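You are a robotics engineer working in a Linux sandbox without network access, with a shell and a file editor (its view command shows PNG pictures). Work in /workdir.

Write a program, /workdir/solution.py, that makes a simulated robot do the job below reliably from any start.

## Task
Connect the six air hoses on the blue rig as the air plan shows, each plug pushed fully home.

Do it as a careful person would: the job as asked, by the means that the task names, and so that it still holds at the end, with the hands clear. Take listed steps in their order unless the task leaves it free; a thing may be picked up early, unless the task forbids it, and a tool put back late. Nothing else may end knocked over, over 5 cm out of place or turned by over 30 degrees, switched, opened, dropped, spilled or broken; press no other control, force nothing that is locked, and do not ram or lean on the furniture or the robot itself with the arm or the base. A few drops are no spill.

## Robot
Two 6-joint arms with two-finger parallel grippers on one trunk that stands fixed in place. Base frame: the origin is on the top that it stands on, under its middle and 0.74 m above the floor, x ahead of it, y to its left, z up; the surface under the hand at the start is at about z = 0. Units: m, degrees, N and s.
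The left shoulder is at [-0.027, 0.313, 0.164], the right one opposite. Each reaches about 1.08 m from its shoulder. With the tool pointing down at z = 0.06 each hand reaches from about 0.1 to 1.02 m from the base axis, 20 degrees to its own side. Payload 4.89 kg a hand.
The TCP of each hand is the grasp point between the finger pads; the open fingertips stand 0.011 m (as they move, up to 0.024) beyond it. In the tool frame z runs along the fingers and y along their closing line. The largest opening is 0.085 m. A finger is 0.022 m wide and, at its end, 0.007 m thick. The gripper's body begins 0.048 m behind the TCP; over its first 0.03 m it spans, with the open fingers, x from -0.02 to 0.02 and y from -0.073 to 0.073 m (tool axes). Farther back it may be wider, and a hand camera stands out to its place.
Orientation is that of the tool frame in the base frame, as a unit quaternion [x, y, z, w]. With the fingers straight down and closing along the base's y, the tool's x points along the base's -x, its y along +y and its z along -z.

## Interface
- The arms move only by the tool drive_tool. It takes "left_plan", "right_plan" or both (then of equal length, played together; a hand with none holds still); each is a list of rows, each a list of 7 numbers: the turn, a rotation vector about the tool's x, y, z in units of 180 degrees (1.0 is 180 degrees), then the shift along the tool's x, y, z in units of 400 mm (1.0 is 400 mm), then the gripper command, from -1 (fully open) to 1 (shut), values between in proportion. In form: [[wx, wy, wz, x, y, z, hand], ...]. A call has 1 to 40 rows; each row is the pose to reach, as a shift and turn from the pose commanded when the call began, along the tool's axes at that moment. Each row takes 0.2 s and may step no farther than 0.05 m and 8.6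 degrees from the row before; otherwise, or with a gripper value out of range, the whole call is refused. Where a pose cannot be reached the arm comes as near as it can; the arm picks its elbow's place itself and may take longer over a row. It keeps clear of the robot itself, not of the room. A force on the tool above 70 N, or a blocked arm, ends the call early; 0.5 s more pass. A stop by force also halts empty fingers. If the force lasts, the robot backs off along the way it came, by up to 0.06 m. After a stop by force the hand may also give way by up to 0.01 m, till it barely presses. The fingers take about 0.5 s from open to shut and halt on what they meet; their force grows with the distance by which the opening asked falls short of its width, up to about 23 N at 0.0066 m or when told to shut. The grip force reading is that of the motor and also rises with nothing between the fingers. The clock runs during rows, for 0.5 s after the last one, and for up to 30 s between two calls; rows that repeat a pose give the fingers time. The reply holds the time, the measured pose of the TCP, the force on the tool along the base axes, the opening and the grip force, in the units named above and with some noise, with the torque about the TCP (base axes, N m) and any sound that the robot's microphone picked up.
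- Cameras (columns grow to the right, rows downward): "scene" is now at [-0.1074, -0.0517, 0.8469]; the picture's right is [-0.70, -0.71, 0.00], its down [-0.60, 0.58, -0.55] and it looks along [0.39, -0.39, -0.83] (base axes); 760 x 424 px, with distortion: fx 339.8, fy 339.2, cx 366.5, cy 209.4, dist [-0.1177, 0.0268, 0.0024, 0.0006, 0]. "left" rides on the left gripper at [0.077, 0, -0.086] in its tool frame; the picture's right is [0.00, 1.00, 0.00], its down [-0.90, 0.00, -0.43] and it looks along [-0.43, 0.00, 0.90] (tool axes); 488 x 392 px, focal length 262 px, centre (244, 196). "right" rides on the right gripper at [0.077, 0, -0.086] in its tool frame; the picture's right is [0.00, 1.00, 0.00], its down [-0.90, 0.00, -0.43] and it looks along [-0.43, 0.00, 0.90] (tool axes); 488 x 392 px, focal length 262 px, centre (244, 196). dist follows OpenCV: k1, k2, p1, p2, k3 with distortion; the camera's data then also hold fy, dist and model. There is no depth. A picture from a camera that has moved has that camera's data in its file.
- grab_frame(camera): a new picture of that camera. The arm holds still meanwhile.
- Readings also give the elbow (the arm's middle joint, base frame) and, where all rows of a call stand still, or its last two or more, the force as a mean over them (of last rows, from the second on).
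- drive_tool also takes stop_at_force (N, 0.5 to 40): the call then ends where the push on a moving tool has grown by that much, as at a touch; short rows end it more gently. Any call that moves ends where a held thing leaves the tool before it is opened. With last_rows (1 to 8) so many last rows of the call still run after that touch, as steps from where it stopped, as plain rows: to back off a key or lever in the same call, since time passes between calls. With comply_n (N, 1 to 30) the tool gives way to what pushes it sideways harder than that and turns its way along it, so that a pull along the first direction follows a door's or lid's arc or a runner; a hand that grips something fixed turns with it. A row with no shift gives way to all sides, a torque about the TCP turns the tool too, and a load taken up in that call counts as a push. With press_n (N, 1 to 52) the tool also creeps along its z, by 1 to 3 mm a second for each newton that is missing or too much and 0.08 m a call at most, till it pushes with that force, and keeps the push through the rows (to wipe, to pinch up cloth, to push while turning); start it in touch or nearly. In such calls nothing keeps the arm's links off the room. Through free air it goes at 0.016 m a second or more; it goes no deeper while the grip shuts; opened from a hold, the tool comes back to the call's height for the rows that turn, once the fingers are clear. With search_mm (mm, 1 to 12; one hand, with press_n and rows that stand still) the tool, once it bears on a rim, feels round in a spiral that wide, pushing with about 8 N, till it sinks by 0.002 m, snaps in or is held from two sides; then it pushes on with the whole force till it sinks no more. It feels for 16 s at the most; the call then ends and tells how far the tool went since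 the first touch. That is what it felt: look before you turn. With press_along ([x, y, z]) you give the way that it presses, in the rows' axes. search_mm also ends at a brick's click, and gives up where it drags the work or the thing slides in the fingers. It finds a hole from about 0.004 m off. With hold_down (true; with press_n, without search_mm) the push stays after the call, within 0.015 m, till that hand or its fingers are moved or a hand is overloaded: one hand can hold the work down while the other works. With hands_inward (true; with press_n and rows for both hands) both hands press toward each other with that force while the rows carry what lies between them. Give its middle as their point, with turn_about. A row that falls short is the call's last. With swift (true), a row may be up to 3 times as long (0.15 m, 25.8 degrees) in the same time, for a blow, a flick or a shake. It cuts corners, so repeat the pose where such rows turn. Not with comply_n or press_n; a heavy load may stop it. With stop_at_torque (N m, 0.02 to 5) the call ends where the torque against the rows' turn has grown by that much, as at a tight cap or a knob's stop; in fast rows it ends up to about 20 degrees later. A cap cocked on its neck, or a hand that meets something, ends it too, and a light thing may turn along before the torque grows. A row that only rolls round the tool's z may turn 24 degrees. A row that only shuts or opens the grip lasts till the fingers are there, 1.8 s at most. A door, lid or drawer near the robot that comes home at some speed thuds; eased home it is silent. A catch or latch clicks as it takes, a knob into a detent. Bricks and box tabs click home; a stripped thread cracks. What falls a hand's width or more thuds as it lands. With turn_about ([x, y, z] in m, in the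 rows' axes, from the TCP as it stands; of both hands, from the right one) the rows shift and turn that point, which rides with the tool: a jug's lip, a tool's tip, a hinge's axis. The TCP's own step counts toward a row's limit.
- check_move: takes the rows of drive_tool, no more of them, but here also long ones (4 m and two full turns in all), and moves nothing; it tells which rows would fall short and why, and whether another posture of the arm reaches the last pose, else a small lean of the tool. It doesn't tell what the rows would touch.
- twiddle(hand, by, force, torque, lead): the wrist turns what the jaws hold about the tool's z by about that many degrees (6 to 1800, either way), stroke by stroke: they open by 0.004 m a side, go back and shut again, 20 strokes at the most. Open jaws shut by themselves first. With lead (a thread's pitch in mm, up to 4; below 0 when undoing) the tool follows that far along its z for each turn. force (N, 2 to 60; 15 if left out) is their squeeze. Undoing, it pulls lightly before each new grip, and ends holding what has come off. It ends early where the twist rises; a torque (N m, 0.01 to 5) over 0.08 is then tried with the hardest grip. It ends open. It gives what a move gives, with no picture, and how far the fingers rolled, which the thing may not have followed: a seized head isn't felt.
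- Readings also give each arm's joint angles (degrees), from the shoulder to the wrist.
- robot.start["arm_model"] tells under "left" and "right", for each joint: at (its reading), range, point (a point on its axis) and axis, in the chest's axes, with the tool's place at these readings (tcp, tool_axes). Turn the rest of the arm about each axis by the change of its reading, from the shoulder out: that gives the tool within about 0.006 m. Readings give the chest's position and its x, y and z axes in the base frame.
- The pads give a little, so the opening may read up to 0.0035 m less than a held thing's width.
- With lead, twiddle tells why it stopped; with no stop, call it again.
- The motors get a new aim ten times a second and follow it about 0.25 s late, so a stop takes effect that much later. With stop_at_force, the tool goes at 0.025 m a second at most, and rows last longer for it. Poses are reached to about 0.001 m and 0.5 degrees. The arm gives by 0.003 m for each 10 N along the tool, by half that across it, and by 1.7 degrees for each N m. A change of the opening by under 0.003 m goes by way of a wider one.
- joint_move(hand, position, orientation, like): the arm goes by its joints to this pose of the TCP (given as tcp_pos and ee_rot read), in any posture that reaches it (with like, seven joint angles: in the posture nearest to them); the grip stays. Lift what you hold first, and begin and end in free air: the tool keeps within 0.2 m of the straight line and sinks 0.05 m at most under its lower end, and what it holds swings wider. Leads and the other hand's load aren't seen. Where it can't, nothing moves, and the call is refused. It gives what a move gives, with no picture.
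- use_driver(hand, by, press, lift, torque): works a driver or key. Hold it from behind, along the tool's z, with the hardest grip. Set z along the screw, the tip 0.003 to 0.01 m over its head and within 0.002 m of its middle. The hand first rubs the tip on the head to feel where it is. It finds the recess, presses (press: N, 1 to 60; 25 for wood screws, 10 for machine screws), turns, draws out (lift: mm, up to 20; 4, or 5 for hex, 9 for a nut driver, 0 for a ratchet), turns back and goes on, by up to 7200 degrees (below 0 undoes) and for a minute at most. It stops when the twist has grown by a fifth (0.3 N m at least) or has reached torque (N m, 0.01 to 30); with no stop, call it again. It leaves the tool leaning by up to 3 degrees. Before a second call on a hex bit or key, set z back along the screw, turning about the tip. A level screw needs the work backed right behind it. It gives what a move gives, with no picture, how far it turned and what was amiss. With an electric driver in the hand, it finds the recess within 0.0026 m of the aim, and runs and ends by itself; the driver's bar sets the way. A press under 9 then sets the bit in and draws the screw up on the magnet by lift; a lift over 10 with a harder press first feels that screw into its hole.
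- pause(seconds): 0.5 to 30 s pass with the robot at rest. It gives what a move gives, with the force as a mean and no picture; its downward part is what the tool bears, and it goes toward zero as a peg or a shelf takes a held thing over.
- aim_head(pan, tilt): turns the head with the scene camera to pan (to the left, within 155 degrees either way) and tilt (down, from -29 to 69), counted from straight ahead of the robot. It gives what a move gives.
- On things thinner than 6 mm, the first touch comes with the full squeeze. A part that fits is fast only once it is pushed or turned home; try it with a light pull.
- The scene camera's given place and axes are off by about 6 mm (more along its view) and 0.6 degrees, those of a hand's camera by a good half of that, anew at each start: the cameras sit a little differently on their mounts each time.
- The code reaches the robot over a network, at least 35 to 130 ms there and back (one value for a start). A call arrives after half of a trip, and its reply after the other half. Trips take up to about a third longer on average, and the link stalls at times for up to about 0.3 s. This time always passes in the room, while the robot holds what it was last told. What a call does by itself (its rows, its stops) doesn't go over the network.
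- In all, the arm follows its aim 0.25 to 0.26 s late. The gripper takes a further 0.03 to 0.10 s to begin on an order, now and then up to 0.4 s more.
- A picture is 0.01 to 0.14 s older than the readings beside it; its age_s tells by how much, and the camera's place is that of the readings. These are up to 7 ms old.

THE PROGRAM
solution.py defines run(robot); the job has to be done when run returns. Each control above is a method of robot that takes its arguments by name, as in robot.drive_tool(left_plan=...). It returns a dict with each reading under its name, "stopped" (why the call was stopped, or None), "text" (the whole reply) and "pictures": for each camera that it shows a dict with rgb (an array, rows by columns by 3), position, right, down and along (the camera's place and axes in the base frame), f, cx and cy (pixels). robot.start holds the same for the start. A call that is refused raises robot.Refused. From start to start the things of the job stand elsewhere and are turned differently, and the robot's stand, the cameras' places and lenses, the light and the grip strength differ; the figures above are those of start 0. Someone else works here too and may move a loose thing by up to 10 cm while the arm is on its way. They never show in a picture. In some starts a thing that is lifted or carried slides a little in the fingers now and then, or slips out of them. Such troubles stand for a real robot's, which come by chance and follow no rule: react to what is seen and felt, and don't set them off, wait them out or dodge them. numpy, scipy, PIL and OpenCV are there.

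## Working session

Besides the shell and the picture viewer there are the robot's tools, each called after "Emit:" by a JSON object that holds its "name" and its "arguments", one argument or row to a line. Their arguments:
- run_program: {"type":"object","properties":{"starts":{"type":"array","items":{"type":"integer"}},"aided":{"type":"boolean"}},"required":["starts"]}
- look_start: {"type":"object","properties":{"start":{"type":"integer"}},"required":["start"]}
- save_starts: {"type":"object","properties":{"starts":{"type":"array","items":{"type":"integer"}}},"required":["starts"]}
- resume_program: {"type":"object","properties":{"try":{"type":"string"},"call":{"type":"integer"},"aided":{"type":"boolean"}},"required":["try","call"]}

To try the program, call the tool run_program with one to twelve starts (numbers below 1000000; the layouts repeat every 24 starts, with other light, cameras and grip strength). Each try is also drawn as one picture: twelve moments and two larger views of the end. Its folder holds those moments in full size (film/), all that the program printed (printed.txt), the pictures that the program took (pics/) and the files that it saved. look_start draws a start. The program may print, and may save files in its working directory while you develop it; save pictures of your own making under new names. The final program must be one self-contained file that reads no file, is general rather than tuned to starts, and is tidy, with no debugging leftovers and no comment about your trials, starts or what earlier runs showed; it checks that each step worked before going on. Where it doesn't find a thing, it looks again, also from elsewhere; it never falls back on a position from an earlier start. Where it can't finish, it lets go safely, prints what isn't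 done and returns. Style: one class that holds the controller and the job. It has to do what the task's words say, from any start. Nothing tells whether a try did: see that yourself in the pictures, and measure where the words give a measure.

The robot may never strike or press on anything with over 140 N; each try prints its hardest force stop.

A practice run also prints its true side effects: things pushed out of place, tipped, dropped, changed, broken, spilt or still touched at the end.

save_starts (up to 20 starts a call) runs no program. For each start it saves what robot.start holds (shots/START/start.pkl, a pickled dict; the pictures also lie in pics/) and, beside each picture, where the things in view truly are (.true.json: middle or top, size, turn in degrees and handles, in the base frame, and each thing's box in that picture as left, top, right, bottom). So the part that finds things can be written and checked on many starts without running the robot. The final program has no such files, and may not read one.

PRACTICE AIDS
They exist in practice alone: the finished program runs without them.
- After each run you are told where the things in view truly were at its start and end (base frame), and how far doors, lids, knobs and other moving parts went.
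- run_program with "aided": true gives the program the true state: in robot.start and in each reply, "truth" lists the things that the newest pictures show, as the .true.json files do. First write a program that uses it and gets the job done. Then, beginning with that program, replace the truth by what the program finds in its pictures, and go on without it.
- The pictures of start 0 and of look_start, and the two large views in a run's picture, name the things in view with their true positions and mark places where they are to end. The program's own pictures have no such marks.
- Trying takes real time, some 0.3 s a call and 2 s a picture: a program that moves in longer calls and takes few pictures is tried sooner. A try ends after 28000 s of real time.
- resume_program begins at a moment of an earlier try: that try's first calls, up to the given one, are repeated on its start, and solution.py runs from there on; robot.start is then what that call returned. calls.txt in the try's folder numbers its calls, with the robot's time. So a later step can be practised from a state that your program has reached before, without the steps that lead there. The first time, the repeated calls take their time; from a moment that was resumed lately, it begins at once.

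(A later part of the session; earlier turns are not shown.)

```bash
cd /workdir; cat src/c_plugs.py; sed -n 1,200p src/d_plan.py
```

```text
    # ------------------------------------------------------------------ finding plugs

    def tint(self, view, colour):
        """How much each pixel looks like this colour, from 0 to 1."""
        if colour not in view.maps:
            rgb = cv2.GaussianBlur(view.rgb.astype(np.float32), (0, 0), 0.6) / self.white[view.camera]
            hue, saturation, value = cv2.split(cv2.cvtColor(rgb, cv2.COLOR_RGB2HSV))
            sheen = 1.5 / (value + 1) + 0.25 * ramp(np.abs(hue - TINTS["blue"][0]), 40, 20)
            if colour == "black":
                level = cv2.blur(cv2.morphologyEx(cv2.medianBlur(value, 5), cv2.MORPH_CLOSE, np.ones((35, 35))), (25, 25))
                level = np.maximum(level, 0.6 * np.median(value[view.clear > 0.5]))
                like = ramp(value / level, 0.8, 0.5) * ramp(saturation - sheen, 0.13, 0.06)
            elif colour == "blackest":
                darkest = cv2.erode(cv2.medianBlur(value, 5), cv2.getStructuringElement(cv2.MORPH_ELLIPSE, (17, 17)))
                like = self.tint(view, "black") * ramp(value / (darkest + 3), 1.9, 1.3)
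            elif colour == "steel":
                like = ramp(saturation - sheen, 0.13, 0.07)
            else:
                off = np.radians(hue - TINTS[colour][0])
                like = ramp(saturation * np.cos(off) / TINTS[colour][1], 0.3, 0.8)
                like *= ramp(saturation * np.abs(np.sin(off)), *((0.06, 0.025) if colour == "blue" else (0.16, 0.08)))
            view.maps[colour] = like.astype(np.float32)
        return view.maps[colour]

    def sleeve_votes(self, colour, views, points, blind):
        """How well a sleeve-sized blob with brass nearby shows at each point.

        A picture that doesn't see a point counts against it with the share given as blind.
        """
        votes, weights = 0, 0.05
        for view in views:
            pixels = project(view, points)
            seen = visible(view, points, colour)
            if seen.max() < 0.5:
                continue
            scale = view.lens[0, 0] / np.median((points[seen > 0.5] - view.pos) @ view.rot[2])
            mask = view.clear if colour == "black" else 1
            core, wide = (cv2.GaussianBlur(self.tint(view, name) * mask, (0, 0), scale * size)
                          for name, size in ((colour, 0.0035), (BESIDE[colour], 0.011)))
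            reach = 2 * int(scale * 0.02) + 1
            brass = cv2.dilate(cv2.GaussianBlur(self.tint(view, "brass"), (0, 0), scale * 0.002), np.ones((reach, reach)))
            weight = min(scale / 600, 1.5) ** 2
            votes = votes + weight * seen * sample((core - 0.7 * wide) * ramp(brass, -0.2, 0.5), pixels)
            weights = weights + weight * np.maximum(seen, blind)
        return votes / weights + np.zeros(len(points))

    def plug_scores(self, colour, views, shoulder, along, blind=0.0):
        """How well plugs at these poses fit the pictures, from 0 to 1."""
        sleeve = ((-0.0045, 0.0054), (0, 0.007), (0.0045, 0.0054), (-0.0105, 0), (0.0105, 0))
        spots = np.array([(t, *side) for side in sleeve for t in (-0.020, -0.012, -0.004)]
                         + [(t, 0, 0.0037) for t in (0.011, 0.018, 0.025)]
                         + [(-0.0285, -0.0015, 0.004), (-0.0285, 0.0015, 0.004), (-0.039, 0, 0.003)])
        total, weights = 0, 0.05
        for view in views:
            across = cross(along, unit(shoulder - view.pos))
            axes = np.stack([along, unit(across), cross(along, unit(across))], -2)
            points = shoulder[..., None, :] + spots @ axes
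            pixels = project(view, points)
            like = sample(self.tint(view, colour), pixels)
            rows = like[..., :9].reshape(like.shape[:-1] + (3, 3)).mean(-1)
            stray = sample(self.tint(view, BESIDE[colour]), pixels[..., 9:18, :])
            fill = 0.5 * rows.mean(-1) + 0.5 * np.minimum(rows[..., 0], rows[..., 2])
            brass = sample(self.tint(view, "brass"), pixels[..., 18:20, :]).mean(-1)
            clear = visible(view, points[..., [0, 1, 18, 15, 16, 17], :], colour)
            steel = sample(self.tint(view, "steel"), pixels[..., 15:18, :]) * (1 - 0.7 * stray[..., 6:])
            steel = (0.5 + (steel - 0.5) * clear[..., 3:]).mean(-1)
            score = (fill * (1 - 0.6 * stray[..., :6].mean(-1)) * ramp(brass, -0.25, 0.7) * ramp(steel, -0.7, 0.6)
                     * ramp(like[..., 20], -2, 0.5))
            seen = clear[..., :3].min(-1) * ramp(np.linalg.norm(across, axis=-1), 0, 0.7)
            weight = np.minimum(0.45 / np.linalg.norm(shoulder - view.pos, axis=-1), 1.5) ** 2
            total, weights = total + weight * seen * score, weights + weight * np.maximum(seen, blind)
        return total / weights

    @staticmethod
    def draw_plug(sight, eye, shoulder, along, blur):
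        """Which share of each line of sight meets the plug's stem, sleeve, cone and first bit of hose."""
        cosine = sight @ along
        sine = np.sqrt(np.maximum(1 - cosine ** 2, 0.02))
        offset = shoulder - eye
        aside = np.abs(sight @ cross(offset, along)) / sine
        place = (cosine * (sight @ offset) - offset @ along) / sine ** 2
        shares = []
        for start, end, radius in (STEM, SLEEVE, CONE, STUB):
            cap = np.abs(cosine) * np.sqrt(np.maximum(radius ** 2 - aside ** 2, 0))
            edges = (radius - aside, (place - start) * sine + cap, (end - place) * sine + cap)
            shares.append(np.prod([0.5 + 0.5 * np.tanh(edge / blur) for edge in edges], 0))
        rest = 1.0
        for k in (3, 2, 1, 0) if offset @ along > 0 else (0, 1, 2, 3):
            shares[k], rest = shares[k] * rest, rest * (1 - shares[k])
        return shares

    def fit_plug(self, colour, views, shoulder, along, prior):
        """Refines a plug's pose against the pictures; prior(shoulder, along) gives further errors to keep small."""
        for softness in (2.0, 0.9):
            patches = []
            for view in views:
                scale = view.lens[0, 0] / max((shoulder - view.pos) @ view.rot[2], 0.05)
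                ends = np.clip(project(view, shoulder + np.outer([-0.028, 0.008], along)), -999, 999).round().astype(int)
                area = cv2.line(np.zeros(view.clear.shape, np.uint8), *map(tuple, ends.tolist()), 1, int(0.024 * scale) + 2)
                distance = np.linalg.norm(shoulder - view.pos)
                free = view.clear > 0.9 if colour == "black" else view.to_robot > distance + 0.02
                v, u = np.nonzero(area * free * (view.range > distance - 0.03))
                keep = (u + v) % 2 == 0 if len(u) > 1200 else slice(None)
                u, v = u[keep], v[keep]
                if len(u) < 30:
                    continue
                sight, blur = rays(view, np.stack([u, v], -1)), softness / scale
                weight = 1 - self.draw_plug(sight, view.pos, shoulder + 0.001 * along, along, blur)[0] * (colour == "black")
                for name in [name for name in self.seated if self.seated[name] == colour]:
                    weight *= ramp(sum(self.draw_plug(sight, view.pos, self.port(name, view.camera), -UP, 0.001)), 0.2, 0.02)
                maps = [self.tint(view, name)[v, u] for name in (colour, BESIDE[colour], "brass")]
                patches.append((view.pos, sight, blur, weight, *maps))
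            base, axes = shoulder, frame(along, np.roll(along, 1) + 0.3)

            def pose(x):
                return base + x[:3] * 0.001, unit(axes @ [x[3] * 0.03, x[4] * 0.03, 1])

            def errors(x):
                out = [prior(*pose(x)), 0.02 * x]
                for eye, sight, blur, weight, like, stray, brass in patches:
                    _, sleeve, cone, stub = self.draw_plug(sight, eye, *pose(x), blur)
                    if colour == "yellow":
                        out += [weight * (sleeve + stub + cone - np.maximum(like, brass))]
                    else:
                        excess = (sleeve + stub) * (1 - like) - (1 - sleeve - stub) * stray
                        out += [weight * excess, 0.7 * weight * (cone - brass)]
                return np.concatenate(out)

            shoulder, along = pose(least_squares(errors, np.zeros(5), max_nfev=12, xtol=1e-2, ftol=1e-3).x)
        return shoulder, along

    @staticmethod
    def lying_prior(lying):
        return lambda shoulder, along: (shoulder[2] + along[2] * np.array([0, -0.024]) - 0.007) / (0.002 if lying else 1.0)

    def find_plugs(self, colour, views, centre, size, lying, count=6, pointing=-0.4 * UP):
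        """The plugs of one colour that the pictures show in a box, best first.

        Those that don't lie flat may point any way but against the given one; the longer that is, the nearer to it.
        """
        step = max(0.003, np.sqrt(size[0] * size[1]) / 110, np.cbrt(np.prod(size)) / 37)
        axes = [c + np.arange(-s, s + 1e-6, step) for c, s in zip(centre, size)]
        points = np.stack(np.meshgrid(*axes), -1).reshape(-1, 3)
        held = [(*self.held_pose(hold, self.joints(hand))[0], 0.024) for hand, hold in self.held.items()
                if hold.ready and not self.home(colour)]
        seated = np.vstack([self.seated_plugs(views[-1].camera)] + held)

        def room(places):
            return np.min([self.off_rig(places), places[..., 2], off_spheres(places, seated)], 0)

        points, blind = points[room(points) > 0.003], 0.0 if lying else 0.5
        votes = self.sleeve_votes(colour, views, points, blind)
        if lying:
            ways = heading(np.arange(0, 360, 10))
        else:
            height = np.linspace(-0.998, 0.998, 440)[:, None]
            ways = heading(137.508 * np.arange(440)) * np.sqrt(1 - height ** 2) + UP * height
            ways = ways[ways @ unit(pointing) > 1.5 * np.linalg.norm(pointing) - 1.2]
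        shifts = np.array([0.006, 0.009, 0.012, 0.015, 0.018])[:, None, None]
        guesses = []
        for _ in range(3 * count):
            if votes.max() < 0.12:
                break
            middle = points[votes.argmax()]
            votes[np.linalg.norm(points - middle, axis=1) < 0.011] = 0
            shoulders, alongs = np.broadcast_arrays(middle + shifts * ways, ways)
            scores = self.plug_scores(colour, views, shoulders, alongs, blind)
            k = np.unravel_index(scores.argmax(), scores.shape)
            guesses.append((scores[k], shoulders[k], alongs[k]))

        plugs = []
        for score, shoulder, along in sorted(guesses, key=lambda guess: -guess[0])[:count]:
            if score > 0.15:
                shoulder, along = self.fit_plug(colour, views, shoulder, along, self.lying_prior(lying))
                score = float(self.plug_scores(colour, views, shoulder, along, blind))
                plugs.append(plug_at(colour, *laid_flat(shoulder, along, 0.0025), score))
        plugs = sorted((plug for plug in plugs if plug.score > 0.3 and room(plug.middle) > 0.002), key=lambda plug: -plug.score)
        return [plug for k, plug in enumerate(plugs) if all(np.linalg.norm(plug.middle - other.middle) > 0.011 for other in plugs[:k])]

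    def hose_evidence(self, colour, views, points, ways):
        """How well a thin line of this colour shows at these points and runs these ways, from 0 to 1."""
        total, weights = 0, 0.05
        for view in views:
            across = 0.008 * unit(cross(ways, points - view.pos))
            middle, left, right = sample(self.tint(view, colour), project(view, [points, points + across, points - across]))
            weight = visible(view, points, colour) * np.minimum(0.45 / np.linalg.norm(points - view.pos, axis=-1), 1.2) ** 2
            total, weights = total + weight * np.sqrt(np.maximum(middle - 0.5 * (left + right), 0)), weights + weight
        return (total / weights) ** 2

    def trace(self, plug, twin, views):
        """Follows a hose through the pictures from one of its plugs, toward the other if that is known."""
        count = 39
        step = HOSE_LENGTH / count
        bends = np.array([(0, 0, 1)] + [UP + np.tan(bend) * way for bend, number in ((0.12, 4), (0.26, 8), (0.45, 12), (0.68, 12))
                                        for way in heading(np.arange(number) * 360 / number)])
        views = sorted(views, key=lambda view: -visible(view, plug.shoulder - np.outer([0, 0.08, 0.16], plug.along)).sum()
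                       / np.linalg.norm(view.pos - plug.shoulder))[:4]
        lines, ways, scores = (plug.shoulder + CONE[0] * plug.along)[None, None], -plug.along[None], np.zeros(1)
        for k in range(count):
            ways = unit(bends) @ frame(ways, UP + [1e-3, 0, 0]).transpose(0, 2, 1)
            points = lines[:, -1:] + step * ways
            points[..., 2] = np.maximum(points[..., 2], WIDTHS["hose"] / 2)
            ways = unit(points - lines[:, -1:])
            scores = scores[:, None] + self.hose_evidence(plug.colour, views, points, ways)
            scores -= (bends[:, :2] ** 2).sum(-1) + 0.12 * ramp(points[..., 2], 0.003, 0.012)
            if twin is not None:
                rest = np.linalg.norm(points - twin.shoulder - CONE[0] * twin.along, axis=-1)
                scores -= 20 * np.maximum(rest - (count - k) * step, 0)
            order = np.argsort(-scores, None)[:2500]
            cells = np.hstack([points.reshape(-1, 3)[order] // 0.003, ways.reshape(-1, 3)[order] // 0.25]) @ 31.0 ** np.arange(6)
            keep = np.unravel_index(order[np.sort(np.unique(cells, return_index=True)[1])[:400]], scores.shape)
            lines, ways, scores = np.hstack([lines[keep[0]], points[keep][:, None]]), ways[keep], scores[keep]
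        return lines[0]

    # ------------------------------------------------------------------ choosing a grasp

    def arches(self, but=None, berth=0.007):
        """The hoses off the table but one, each as a hindrance."""
        stiffness = 1 + np.linspace(-1, 1, 31) ** 4
        return [hindrance(hose, stiffness * (1 if self.connected(colour) else 3), berth)
                for colour, hose in self.hoses.items() if colour != but]

    def strewn(self, plug):
        """The loose hoses round something that is to be gripped, as a hindrance."""
        points = np.vstack([np.zeros((0, 3))] + [hose.outline[::2] for hose in self.lying.values()])
        aside = np.linalg.norm(cross(points - plug.middle, plug.along), axis=1)
        distance = np.linalg.norm(points - plug.middle, axis=1)
        points = points[(distance < 0.18) & ((aside > 0.005) | (distance > 0.06))]
        return [hindrance(points, 3)] if len(points) else []

    @staticmethod
    def brushing(hand, q, hoses):
        """For rows of joint angles, a cost for how deeply the hand would push into these hoses."""
        part, centres, radius = arm_spheres(hand, q, GRASP_GAP)
        centres, reach = centres[..., part > 2, :], np.float32(radius[part > 2, None])
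        camera = np.float32(1 + 0.7 * (arm_model(GRASP_GAP)[1][part > 2, 6:7] > 0.03))
        depths = [((reach + hose.berth - distances(centres, hose.points)) * camera).max((-2, -3)) * hose.weight for hose in hoses]
        return 30 * sum(depth.max(-1, initial=0) for depth in depths)

    def pose_costs(self, hand, points, rots, hoses, other=None):
        """For rows of poses that the hand passes through: how tight they are; infinite where one isn't possible.

        The other arm counts as parked unless its joint angles are given.
        """
        q = inverse(hand, points, rots)
        fingertips = points[..., 2] + finger_reach(GRASP_GAP) * rots[..., 2, 2] - 0.012 * np.abs(rots[..., 2, 1])
        usable = ((q >= JOINT_LOW) & (q <= JOINT_HIGH)).all((-1, -2)) & (np.abs(np.diff(q, axis=-2)).max((-1, -2)) < 1)
        usable &= ((fingertips > 0) & (rots[..., 2, 2] < 0.3)).all(-1)
        q, out = q[usable], np.full(usable.shape, np.inf)
        if not usable.any():
            return out
        margins = self.margins(hand, q, GRASP_GAP, other=self.parking[OTHER[hand]] if other is None else other).min(-2)
        cost = 0.5 * ramp(margins[..., 2:9].min(-1), 0.025, 0) + 0.5 * ramp(np.abs(np.sin(q[..., 4])).min(-1), 0.55, 0.3)
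        cost += 0.5 * ramp(np.minimum(q - JOINT_LOW, JOINT_HIGH - q).min((-1, -2)), 0.15, 0)
        cost += 0.4 * ramp(margins[..., [1, 10]].min(-1), 0.004, 0)
        free = margins.min(-1) >= 0
        cost[free] += self.brushing(hand, q[free], hoses)
        out[usable] = np.where(free, cost, np.inf)
        return out

    def ground(self, points):
        """The height of the rig or the table under these points."""
        return np.max([box[4] * (box_distance((points - self.rig) * LEVEL - UP, box) < 0) for box in RIG_BOXES], 0)

    def grasps(self, hand, plug, part, hoses, other=None):
        """The ways in which a hand can go in to grip this part of a plug."""
        spot = plug.middle - 0.035 * (part == "hose") * plug.along
        height = spot[2] - self.ground(spot)
        depths = (0.012, 0.007) if height > 0.015 else (np.clip(height - 0.001, 0.002, 0.006),)
        grips = [(*grip_pose(part, *grip, depth), 0.3 * (depth < depths[0])) for grip in GRIPS[part] for depth in depths]
        at, axes, shallow = map(np.array, zip(*grips))
        frames = frame(plug.along, UP + [1e-3, 0, 0]) @ frame(UP, heading(np.arange(0, 360, 15)))
        way_in = at[:, None] - np.array([[0], [0.035], [LEAD_IN]]) * axes[:, None, :, 2]
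        points, rots = plug.shoulder + way_in @ frames.transpose(0, 2, 1)[:, None], frames[:, None] @ axes
        costs = self.pose_costs(hand, points, rots[:, :, None], hoses, other) + shallow
        q = inverse(hand, points[:, :, 0], rots)
        return [SimpleNamespace(cost=costs[i, k], hand=hand, plug=plug, part=part, frame=frames[i], at=at[k], axes=axes[k],
                                q=q[i, k], inward=plug.inward @ frames[i], ready=part != "hose", tried=False, turned=False,
                                unseen=0)
                for i, k in np.argwhere(np.isfinite(costs))]

    @remembered
    def fit_table(self, hold, port, second):
        """For each azimuth, the cost of pushing a plug held like this into a port, and the joint angles on the way."""
        home, upright, z = self.port(port, hold.hand), plug_frame(AZIMUTHS), hold.axes[:, 2]
        way = hold.at - np.vstack([np.outer(DESCENT, UP), RELEASE * z, RELEASE * z + 0.07 * unit(UP + z)])
        poses = home + way @ upright.transpose(0, 2, 1), (upright @ hold.axes)[:, None]
        hoses = self.arches(hold.plug.colour)
        hoses += [hindrance(hose_curve(self.port(twin_port(port)), -UP, home, -UP), 1.5)] * second
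        costs = self.pose_costs(hold.hand, *poses, hoses) + 0.2 * abs(z[2] - 0.7)
        costs += sum(0.8 * ramp(heading(AZIMUTHS) @ side, 0.7, 1) for name, side in self.blocked if name == port)
        return costs, np.nan_to_num(inverse(hold.hand, *poses))

    @remembered
    def fit_goals(self, hold, helper=None):
        """Where a hand can go to fit its plug, with a helper's hand waiting near.

        The columns are the cost, the plug's side that faces the hose's other port, the port, and each hand's joint angles.
        """
        hand, colour, rows = hold.hand, hold.plug.colour, []
        for port in self.free_ports(colour):
            costs, way = self.fit_table(hold, port, helper is None)
            usable = np.flatnonzero(costs < costs.min() + 2)
            facing = unit((self.port(twin_port(port)) - self.port(port)) * LEVEL) @ plug_frame(AZIMUTHS)
            if helper is None:
                rows += [(costs[k], facing[k], port, way[k, 0]) for k in usable]
            elif len(usable):
                later = min(np.sort(self.fit_table(usual_hold(hand, colour, "sleeve", grip), twin_port(port), True)[0])[:2].mean()
                            for grip in GRIPS["sleeve"])
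                q, waiting = self.waiting_places(helper, port)
                bearings = unit((self.held_pose(helper, q)[0] - self.port(port)) * LEVEL)
                for k in usable[::len(usable) // 15 + 1] if len(q) and np.isfinite(later) else []:
                    apart = arms_apart(hand, way[k, [0, -1], None], GRASP_GAP, q, GRASP_GAP).min(0)
                    total = costs[k] + later + waiting + ramp(apart, 0.05, 0) + ramp(bearings @ heading(AZIMUTHS[k]), 0.1, 0.9)
                    rows += [(total[i], facing[k], port, way[k, 0], q[i])
                             for i in np.argsort(total + 99 * (apart < 0.003))[:8] if apart[i] > 0.003]
        return [np.array(column) for column in zip(*rows)] or [np.zeros(0), np.zeros((0, 3))]

    def best_fit_goals(self, hold, *helper):
        """The best of those goals. A hose falls over where its bend is turned away from its other port."""
        costs, facing, *columns = self.fit_goals(hold, *helper)
        costs = costs + 0.7 * (hold.inward @ hold.inward - facing @ hold.inward)
        best = np.argsort(costs)[:100]
        return [column[best] for column in (costs, *columns)]

    def fitting_cost(self, hand, colour, hold=None):
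        """The least cost of fitting the free plugs of a hose with this hand, the next of them with this hold."""
        helper = [] if self.home(colour) else [usual_hold(OTHER[hand], colour, "stem", (0, 1))]
        holds = [hold] if hold else [usual_hold(hand, colour, "sleeve", grip) for grip in GRIPS["sleeve"]]
        return min(np.append(self.best_fit_goals(hold, *helper)[0], [9, 9])[:2].mean() for hold in holds)

    def clutter(self, option, views):
        """How much of other hoses and plugs shows where the fingers would come down."""
        tips = option.at[2] + finger_reach(GRASP_GAP) * option.axes[2, 2]
        beside = option.plug.shoulder + np.array([(-0.003, y, tips + z) for y in (-0.02, -0.016, -0.012, 0.012, 0.016, 0.02)
                                                  for z in np.arange(-0.015, 0.016, 0.003)]) @ option.frame.T
        shares = [np.max([sample(self.tint(view, colour), project(view, beside)) for colour in PLAN], 0).mean()
                  for view in views if visible(view, beside).mean() > 0.9]
        return min(shares, default=0.05)

    def misses(self, option):
        """How often a grasp like this one has failed."""
        return sum(old.hand == option.hand and np.linalg.norm(old.plug.middle - option.plug.middle) < 0.012
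                   and old.frame[:, 0] @ option.frame[:, 0] > 0.8 for old in self.missed)

    def handles(self, hose):
        """Places along a lying hose, each as the plug that would be gripped there by its hose."""
        found = []
        for k in range(3, len(hose.line) // 3 if self.home(hose.plugs[0].colour) else len(hose.line) - 3, 2):
            point, along = hose.line[k], hose.ways[k] * (1 if 2 * k > len(hose.line) else -1)
            if point[2] < 0.009:
                point, along = point * LEVEL + WIDTHS["hose"] / 2 * UP, unit(along * LEVEL)
            tail = HOSE_LENGTH * max(k / len(hose.line), 1 - k / len(hose.line))
            if hose.seen[k] > 0.4:
                found.append(plug_at(hose.plugs[0].colour, point + 0.047 * along, along, 0.8 * hose.seen[k], tail=tail))
        return found

    def choose_pick(self, hands, colour, views):
        """The best way to pick up a hose, or the free end of one; it also settles which hand is to fit the plugs."""
        plugs = [self.loose[colour]] if colour in self.loose else self.lying[colour].plugs
        ideal = {hand: self.fitting_cost(hand, colour) for hand in self.rig_fit}
        for parts in (("sleeve", "stem"), ("sleeve", "stem", "hose")):
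            options = []
            for hand, part in product(hands, parts):
                fitter = {"sleeve": hand, "stem": OTHER[hand], "hose": min(ideal, key=ideal.get)}[part]
                if ideal.get(fitter, 9) > min(ideal.values()) + 3:
                    continue
                for plug in plugs + (self.handles(self.lying[colour]) if part == "hose" and colour in self.lying else []):
                    for option in self.grasps(hand, plug, part, self.arches() + self.strewn(plug)):
                        option.fitter, later = fitter, ideal[fitter] + {"sleeve": 1.7 * PASSING, "stem": 0.6, "hose": 2.2 * PASSING}[part]
                        if part == "sleeve":
                            option.ready = self.fitting_cost(hand, colour, option) < later
                            later = min(later, self.fitting_cost(hand, colour, option))
                        option.cost += later + self.stem_cost(option) + 1 - plug.score + 1.2 * self.misses(option)
                        options.append(option)
            options = sorted(options, key=lambda option: option.cost)[:30]
            for option in options if colour in self.lying else []:
                option.cost += 8 * self.clutter(option, views)
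            options.sort(key=lambda option: option.cost)
            best = next((option for option in options if self.lifting(option, option.q) is not None), None)
            if best and best.cost < min(ideal.values()) + 2 * PASSING:
                break
        return best

    @staticmethod
    def stem_cost(option):
        """How much a grip on the stem is in the way of the hand that is to take the sleeve."""
        return (option.part == "stem") * (0.3 * (option.axes[2, 0] < 0) + 0.5 * max(option.axes[2, 2], 0))

    def catches(self, hand, plug, hose, other, twist):
        """The ways for the empty hand to take the plug that the other one offers at these joint angles, best first.

        A plug that hangs gives way when its hose is touched, so the hand keeps well off that.
        """
        colour, giver = plug.colour, self.held[OTHER[hand]]
        berth = np.interp(np.linalg.norm(hose - plug.shoulder, axis=1), (0.06, 0.11), (0.007, 0.007 if self.home(colour) else 0.026))
        hoses = self.arches(colour, 0.03) + [hindrance(hose, 3, berth)]
        options = self.grasps(hand, plug, "sleeve" if hand == self.fitter else "stem", hoses, other)
        for option in options:
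            option.later = self.fitting_cost(hand, colour, option) if hand == self.fitter else 0
            option.cost += option.later + self.stem_cost(option) + self.misses(option)
            option.cost += 0.02 * np.abs(option.q - self.joints(hand)).max() ** 2
        options.sort(key=lambda option: option.cost)
        sides = [option.frame.tobytes() for option in options]
        options = [option for k, option in enumerate(options) if sides[:k].count(sides[k]) < 3 and option.later < 9][:30]
        for option in options:
            starts = [(option, option.q)] + [(giver, other)] * (not self.home(colour))
            starts.sort(key=lambda start: start[0].hand != self.fitter)
            if starts[0][0].hand == self.fitter and all(hold.ready for hold, _ in starts):
                option.cost += min([entry[0] for entry in self.fittings(starts, twist, 8)], default=9) - option.later
        return sorted(options, key=lambda option: option.cost)

    # ------------------------------------------------------------------ choosing where to carry a plug
```

```bash
cd /workdir; sed -n 200,420p src/d_plan.py
```

```text
    # ------------------------------------------------------------------ choosing where to carry a plug

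    def free_ports(self, colour):
        return [name for name in PLAN[colour] if name not in self.seated]

    def connected(self, colour):
        return not self.free_ports(colour)

    def home(self, colour):
        """The plugs of a hose that are home, each as its shoulder and axes."""
        return [(self.port(name), plug_frame(0)) for name in PLAN[colour] if name in self.seated]

    @staticmethod
    def held_pose(hold, q):
        """The shoulder and axes of a held plug at these joint angles."""
        p, rot = forward(hold.hand, q)
        axes = rot @ hold.axes.T
        return p - axes @ hold.at, axes

    def offered(self, hold, q):
        """The plug that a hand offers to the other: the one it holds if the first is home, else the one that hangs."""
        (shoulder, axes), plug = self.held_pose(hold, q), hold.plug
        if self.home(plug.colour):
            beyond = HOSE_LENGTH - plug.tail
            along = unit(axes[:, 2] - 8 * beyond * UP)
            return plug_at(plug.colour, shoulder + beyond * unit(along + axes[:, 2]), along, doubt=0.025 + 0.4 * beyond,
                           inward=axes @ hold.inward)
        shoulder, along = hanging_from(hold, shoulder, axes)
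        return plug_at(plug.colour, shoulder, along, doubt=0.08, inward=side_toward(along, UP, 0.3))

    def hose_to(self, plug, q=None):
        """The curve of a hose from its plug that is home, or else is held at these joint angles, to this one."""
        ends = self.home(plug.colour) or [self.held_pose(hold, self.joints(hand) if q is None else q)
                                          for hand, hold in self.held.items()]
        return hose_curve(ends[0][0], ends[0][1][:, 2], plug.shoulder, plug.along)

    def strain(self, moves):
        """For holds with rows of joint angles along the first axis: the length of hose needed, and the twist gained."""
        ends = self.home(moves[0][0].plug.colour) + [self.held_pose(hold, q) for hold, q in moves]
        if len(ends) < 2:
            return np.zeros(moves[0][1].shape[:-1]), np.zeros(moves[0][1].shape[1:-1])
        length, angle = hose_strain(*ends)
        return length + HOSE_LENGTH - min(hold.plug.tail for hold, _ in moves), wrap(np.diff(angle, axis=0)).sum(0)

    def move_costs(self, moves, twist, weight):
        """For holds with their joint angles and goals: the cost of going there straight, and the hose's twist then."""
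        t = np.linspace(0, 1, 17).reshape((-1,) + (1,) * moves[0][2].ndim)
        length, gained = self.strain([(hold, q + t * (goals - q)) for hold, q, goals in moves])
        travel = sum(np.abs((goals - q) * JOINT_WEIGHT).max(-1) ** 2 for _, q, goals in moves)
        return 0.04 * travel + weight * (twist + gained) ** 2 + ramp(length.max(0), 0.28, 0.4), twist + gained

    def fittings(self, starts, twist, count):
        """From holds with their joint angles, the fitter's first: so many goals over a port, with that port; best first."""
        if not len(self.fit_goals(*[hold for hold, _ in starts])[0]):
            return []
        costs, ports, *goals = self.best_fit_goals(*[hold for hold, _ in starts])
        costs = costs + self.move_costs([(*start, goal) for start, goal in zip(starts, goals)], twist, 0.15 * len(starts))[0]
        best = np.argsort(costs)[:count]
        if len(starts) == 2:
            own, other = [q + np.linspace(0.1, 0.9, 6)[:, None, None] * (goal[best] - q) for (_, q), goal in zip(starts, goals)]
            costs[best] += ramp(arms_apart(starts[0][0].hand, own, GRASP_GAP, other, GRASP_GAP), 0, -0.06).sum(0) / 3
        return [(costs[k], {hold.hand: goal[k] for (hold, _), goal in zip(starts, goals)}, str(ports[k]))
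                for k in best[np.argsort(costs[best])]]

    def poises(self, hold, shoulders, frames, other=None):
        """Of these poses for a held plug, the possible ones: their joint angles and costs."""
        points, rots = shoulders + frames @ hold.at, frames @ hold.axes
        way = points[:, None] - np.array([[0], [LEAD_IN]]) * rots[:, None, :, 2]
        costs = self.pose_costs(hold.hand, way, rots[:, None], self.arches(hold.plug.colour, 0.02), other)
        q, costs = inverse(hold.hand, points, rots)[np.isfinite(costs)], costs[np.isfinite(costs)]
        solid, soft = self.load_margins(hold, q, False)
        return q[solid > 0.02], (costs + 1.5 * ramp(soft, 0.05, 0))[solid > 0.02]

    @remembered
    def waiting_places(self, hold, port):
        """Where a hand can hold its plug while the other plug of the hose goes down into a port."""
        bearing, out, height, swing, pitch, roll = self.rng.uniform((0, 0.06, 0.13, -70, 0, 0), (360, 0.24, 0.3, 70, 100, 360),
                                                                    (9000, 6)).T
        shoulders = self.port(port) * LEVEL + out[:, None] * heading(bearing) + height[:, None] * UP
        frames = plug_frame(bearing + swing, pitch, roll)
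        needed = [hose_strain((self.port(port) + rise * UP, plug_frame(0)), (shoulders, frames))[0] for rise in (0, DESCENT[0])]
        keep = np.max(needed, 0) < hold.plug.tail - 0.045
        q, costs = self.poises(hold, shoulders[keep], frames[keep])
        best = np.argsort(costs + self.rng.uniform(0, 0.5, len(q)))[:160]
        return q[best], costs[best]

    def showing_places(self, hold):
        """Where a hand can hold its plug so that the other one hangs in the open, best low over the bare table."""
        samples = self.rng.uniform((0.22, -0.35, 0.17, 0, 85, 0), (self.rig[0] + 0.2, 0.35, 0.4, 360, 150, 360), (6000, 6))
        tips, frames = samples[:, :3] - STEM[1] * UP, plug_frame(*samples[:, 3:].T)
        keep = np.min([self.off_rig(tips), self.off_card(tips), off_spheres(tips, self.hose_points(hold.plug.colour)),
                       off_spheres(tips, MAST) - 0.08], 0) > 0.12
        q, costs = self.poises(hold, (samples[:, :3] - hanging_from(hold, 0, frames)[0])[keep], frames[keep])
        shoulders, frames = self.held_pose(hold, q)
        below = shoulders * LEVEL
        bare = np.min([self.off_rig(below), self.off_card(below), off_spheres(below, self.feet()), below[:, 1] - self.rig[1] + 0.45], 0)
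        return q, costs + 0.6 * ramp(bare, 0.15, 0) + shoulders[:, 2] - 0.4 + 0.4 * (1 + frames[:, 2] @ hold.inward) ** 2

    def resting_places(self, hold):
        """Goals for a hand from which it can lower what it holds onto the bare table, best first."""
        seats = self.home(hold.plug.colour)
        if seats:
            bearing, out, height, swing, pitch, roll = self.rng.uniform((0, 0.1, 0.06, -50, 50, 0), (360, 0.25, 0.15, 50, 100, 360),
                                                                        (6000, 6)).T
            shoulders = seats[0][0] * LEVEL + out[:, None] * heading(bearing) + height[:, None] * UP
            frames = plug_frame(bearing + swing, pitch, roll)
            keep = np.minimum(self.off_rig(shoulders * LEVEL), self.off_card(shoulders * LEVEL)) > 0.04
            q, costs = self.poises(hold, shoulders[keep], frames[keep])
            costs = costs + 5 * self.held_pose(hold, q)[0][:, 2]
        else:
            q, costs = self.showing_places(hold)
        costs = costs + self.move_costs([(hold, self.joints(hold.hand), q)], self.twist, 0.05)[0]
        return [(costs[k], {hold.hand: q[k]}) for k in np.argsort(costs)[:8]]

    def meetings(self, hold):
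        """Goals for a hand at which the other one can take the plug that it offers, best first."""
        hand, taker, seats = hold.hand, OTHER[hold.hand], [name for name in PLAN[hold.plug.colour] if name in self.seated]
        q, costs = self.waiting_places(hold, *seats) if seats else self.showing_places(hold)
        travel, twists = self.move_costs([(hold, self.joints(hand), q)], self.twist, 0.03)
        costs, found = costs + travel, []
        for k in np.argsort(costs + self.rng.uniform(0, 0.6, len(q)))[:40]:
            plug = self.offered(hold, q[k])
            options = self.catches(taker, plug, self.hose_to(plug, q[k]), q[k], twists[k])
            if options:
                apart = arms_apart(taker, np.linspace(self.joints(taker), options[0].q, 12), GRASP_GAP, q[k], GRASP_GAP)
                total = np.mean([option.cost for option in options[:3]]) + 1 / len(options) + ramp(apart, 0, -0.08).sum() / 5
                found.append((costs[k] + total, {hand: q[k]}))
            if len(found) == 16:
                break
        return sorted(found, key=lambda entry: entry[0])

    def partings(self, hold):
        """Goals for both hands at which this plug is held where it would hang from the other anyway, best first."""
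        keeper, found = self.held[OTHER[hold.hand]], []
        q, costs = self.showing_places(keeper)
        costs = costs + 0.04 * np.abs((q - self.joints(keeper.hand)) * JOINT_WEIGHT).max(-1) ** 2
        for k in np.argsort(costs)[:16]:
            shoulder = hanging_from(keeper, *self.held_pose(keeper, q[k]))[0] + (0.015 + 0.7 * (keeper.plug.tail - hold.plug.tail)) * UP
            own, total = self.poises(hold, shoulder, plug_frame(*self.rng.uniform(0, (360, 45, 360), (150, 3)).T), q[k])
            if len(own):
                moves = [(hold, self.joints(hold.hand), own), (keeper, self.joints(keeper.hand), q[k, None])]
                total += costs[k] + self.move_costs(moves, self.twist, 0.05)[0]
                found.append((total.min(), {hold.hand: own[total.argmin()], keeper.hand: q[k]}))
        return sorted(found, key=lambda entry: entry[0])

    # ------------------------------------------------------------------ carrying

    def load_margins(self, hold, q, hanging):
        """The free distance of a held plug, and of one that hangs from it, from solid things and from other hoses."""
        shoulder, axes = self.held_pose(hold, q)
        load, width = [shoulder + t * axes[..., 2] for t in (-0.01, 0.012, 0.028)], [0.008] * 3
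        if hanging:
            far = hanging_from(hold, shoulder, axes)[0] - STEM[1] * UP
            load, width = load + [shoulder + t * (far - shoulder) for t in (0.5, 0.75, 1)], width + [0.04] * 3
        load = np.stack(load, -2)
        fixed = np.vstack([self.seated_plugs(hold.hand), MAST] + [self.body(hand)[:4] for hand in HANDS]
                          + [self.body(hand) for hand in HANDS if hand not in self.held])
        solid = np.min([self.off_rig(load), self.off_card(load), load[..., 2], off_spheres(load, fixed)], 0)
        return (solid - width).min(-1), (off_spheres(load, self.hose_points(hold.plug.colour)) - width).min(-1)

    def hose_margin(self, moves):
        """For holds with rows of joint angles: how far their hose is from winding round a hand."""
        plug = moves[0][0].plug
        ends = [(shoulder, axes[..., 2]) for shoulder, axes in self.home(plug.colour) + [self.held_pose(*move) for move in moves]]
        ends += [hanging_from(moves[0][0], *self.held_pose(*moves[0]))]
        curve, margins = hose_curve(*ends[0], *ends[1])[:, 4:-4:2, None], []
        for hold, q in moves:
            part, centres, radius = arm_spheres(hold.hand, q, WIDTHS["sleeve"])
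            margins += [(np.linalg.norm(curve - centres[:, None, part > 2], axis=-1) - radius[part > 2]).min((1, 2)),
                        -0.05 * (link_axes(q)[:, 5, 2] - 0.4)]
        return np.min(margins, 0)

    def carry_margins(self, steps, room):
        """The margins of the arms that hold a hose, of its plugs, and of its length, for rows of their joint angles."""
        moves = [(self.held[hand], q) for hand, q in steps.items()]
        hanging = len(self.free_ports(moves[0][0].plug.colour)) > len(moves)
        columns = [HOSE_LENGTH - 0.025 - self.strain(moves)[0], self.hose_margin(moves) if room else np.ones(len(moves[0][1]))]
        for hold, q in moves:
            solid, soft = self.load_margins(hold, q, hanging)
            columns += [self.margins(hold.hand, q, room=room, other=steps.get(OTHER[hold.hand]), but=hold.plug.colour),
                        solid, soft if room else solid]
        return np.column_stack(columns)

    def lifting(self, hold, q):
        """Steps that raise a plug from these joint angles till it, or one that hangs from it, is clear; None if none do."""
        hand, (shoulder, _), (p, rot) = hold.hand, self.held_pose(hold, q), forward(hold.hand, q)
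        outward = unit((p - self.body(hand)[0, :3]) * LEVEL)
        drifts = [heading(180) * 0.45] * int(self.off_card(shoulder) < 0.15) + [0 * outward, 0.2 * outward, -0.3 * outward]
        heights = (0.118, 0.105, shoulder[2] + 0.01) if self.home(hold.plug.colour) else (0.32, 0.22, 0.13, 0.05)
        for height, drift in product(heights, drifts):
            rise = height - shoulder[2]
            if rise < 0.009:
                return q[None]
            steps = inverse(hand, p + np.linspace(0.008 * UP, rise * (UP + drift), 20), rot[None])
            free = self.clearance(hand, steps, gap=WIDTHS["sleeve"], other=self.parking[OTHER[hand]])
            if free.min() > -0.002 and np.abs(np.diff(steps, axis=0)).max() < 0.5:
                return steps
        return None

    def plan_carry(self, entries):
        """The first of these goals to which there is a way that doesn't wind the hose up, and the steps of that way."""
        for room, turns, count, most in ((0.015, 120, 3, 2.0), (0.003, 200, 5, 3.3), (0.0, 300, 8, np.inf)):
            for entry in entries[:count]:
                hands = list(entry[1])

                def parted(q):
                    return {hand: q[:, 6 * k:6 * k + 6] for k, hand in enumerate(hands)}

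                start, goal = np.concatenate([self.joints(hand) for hand in hands]), np.concatenate(list(entry[1].values()))
                steps = self.route(start, goal, np.tile(JOINT_WEIGHT, len(hands)), lambda q: self.carry_margins(parted(q), room), turns)
                if steps is not None:
                    twist = self.twist + self.strain([(self.held[hand], q) for hand, q in parted(steps).items()])[1]
                    if abs(twist) < max(most, 4.2 * (len(hands) == 1), abs(self.twist)):
                        return entry, parted(steps), twist
        raise Failed("no way to carry the hose on")
```

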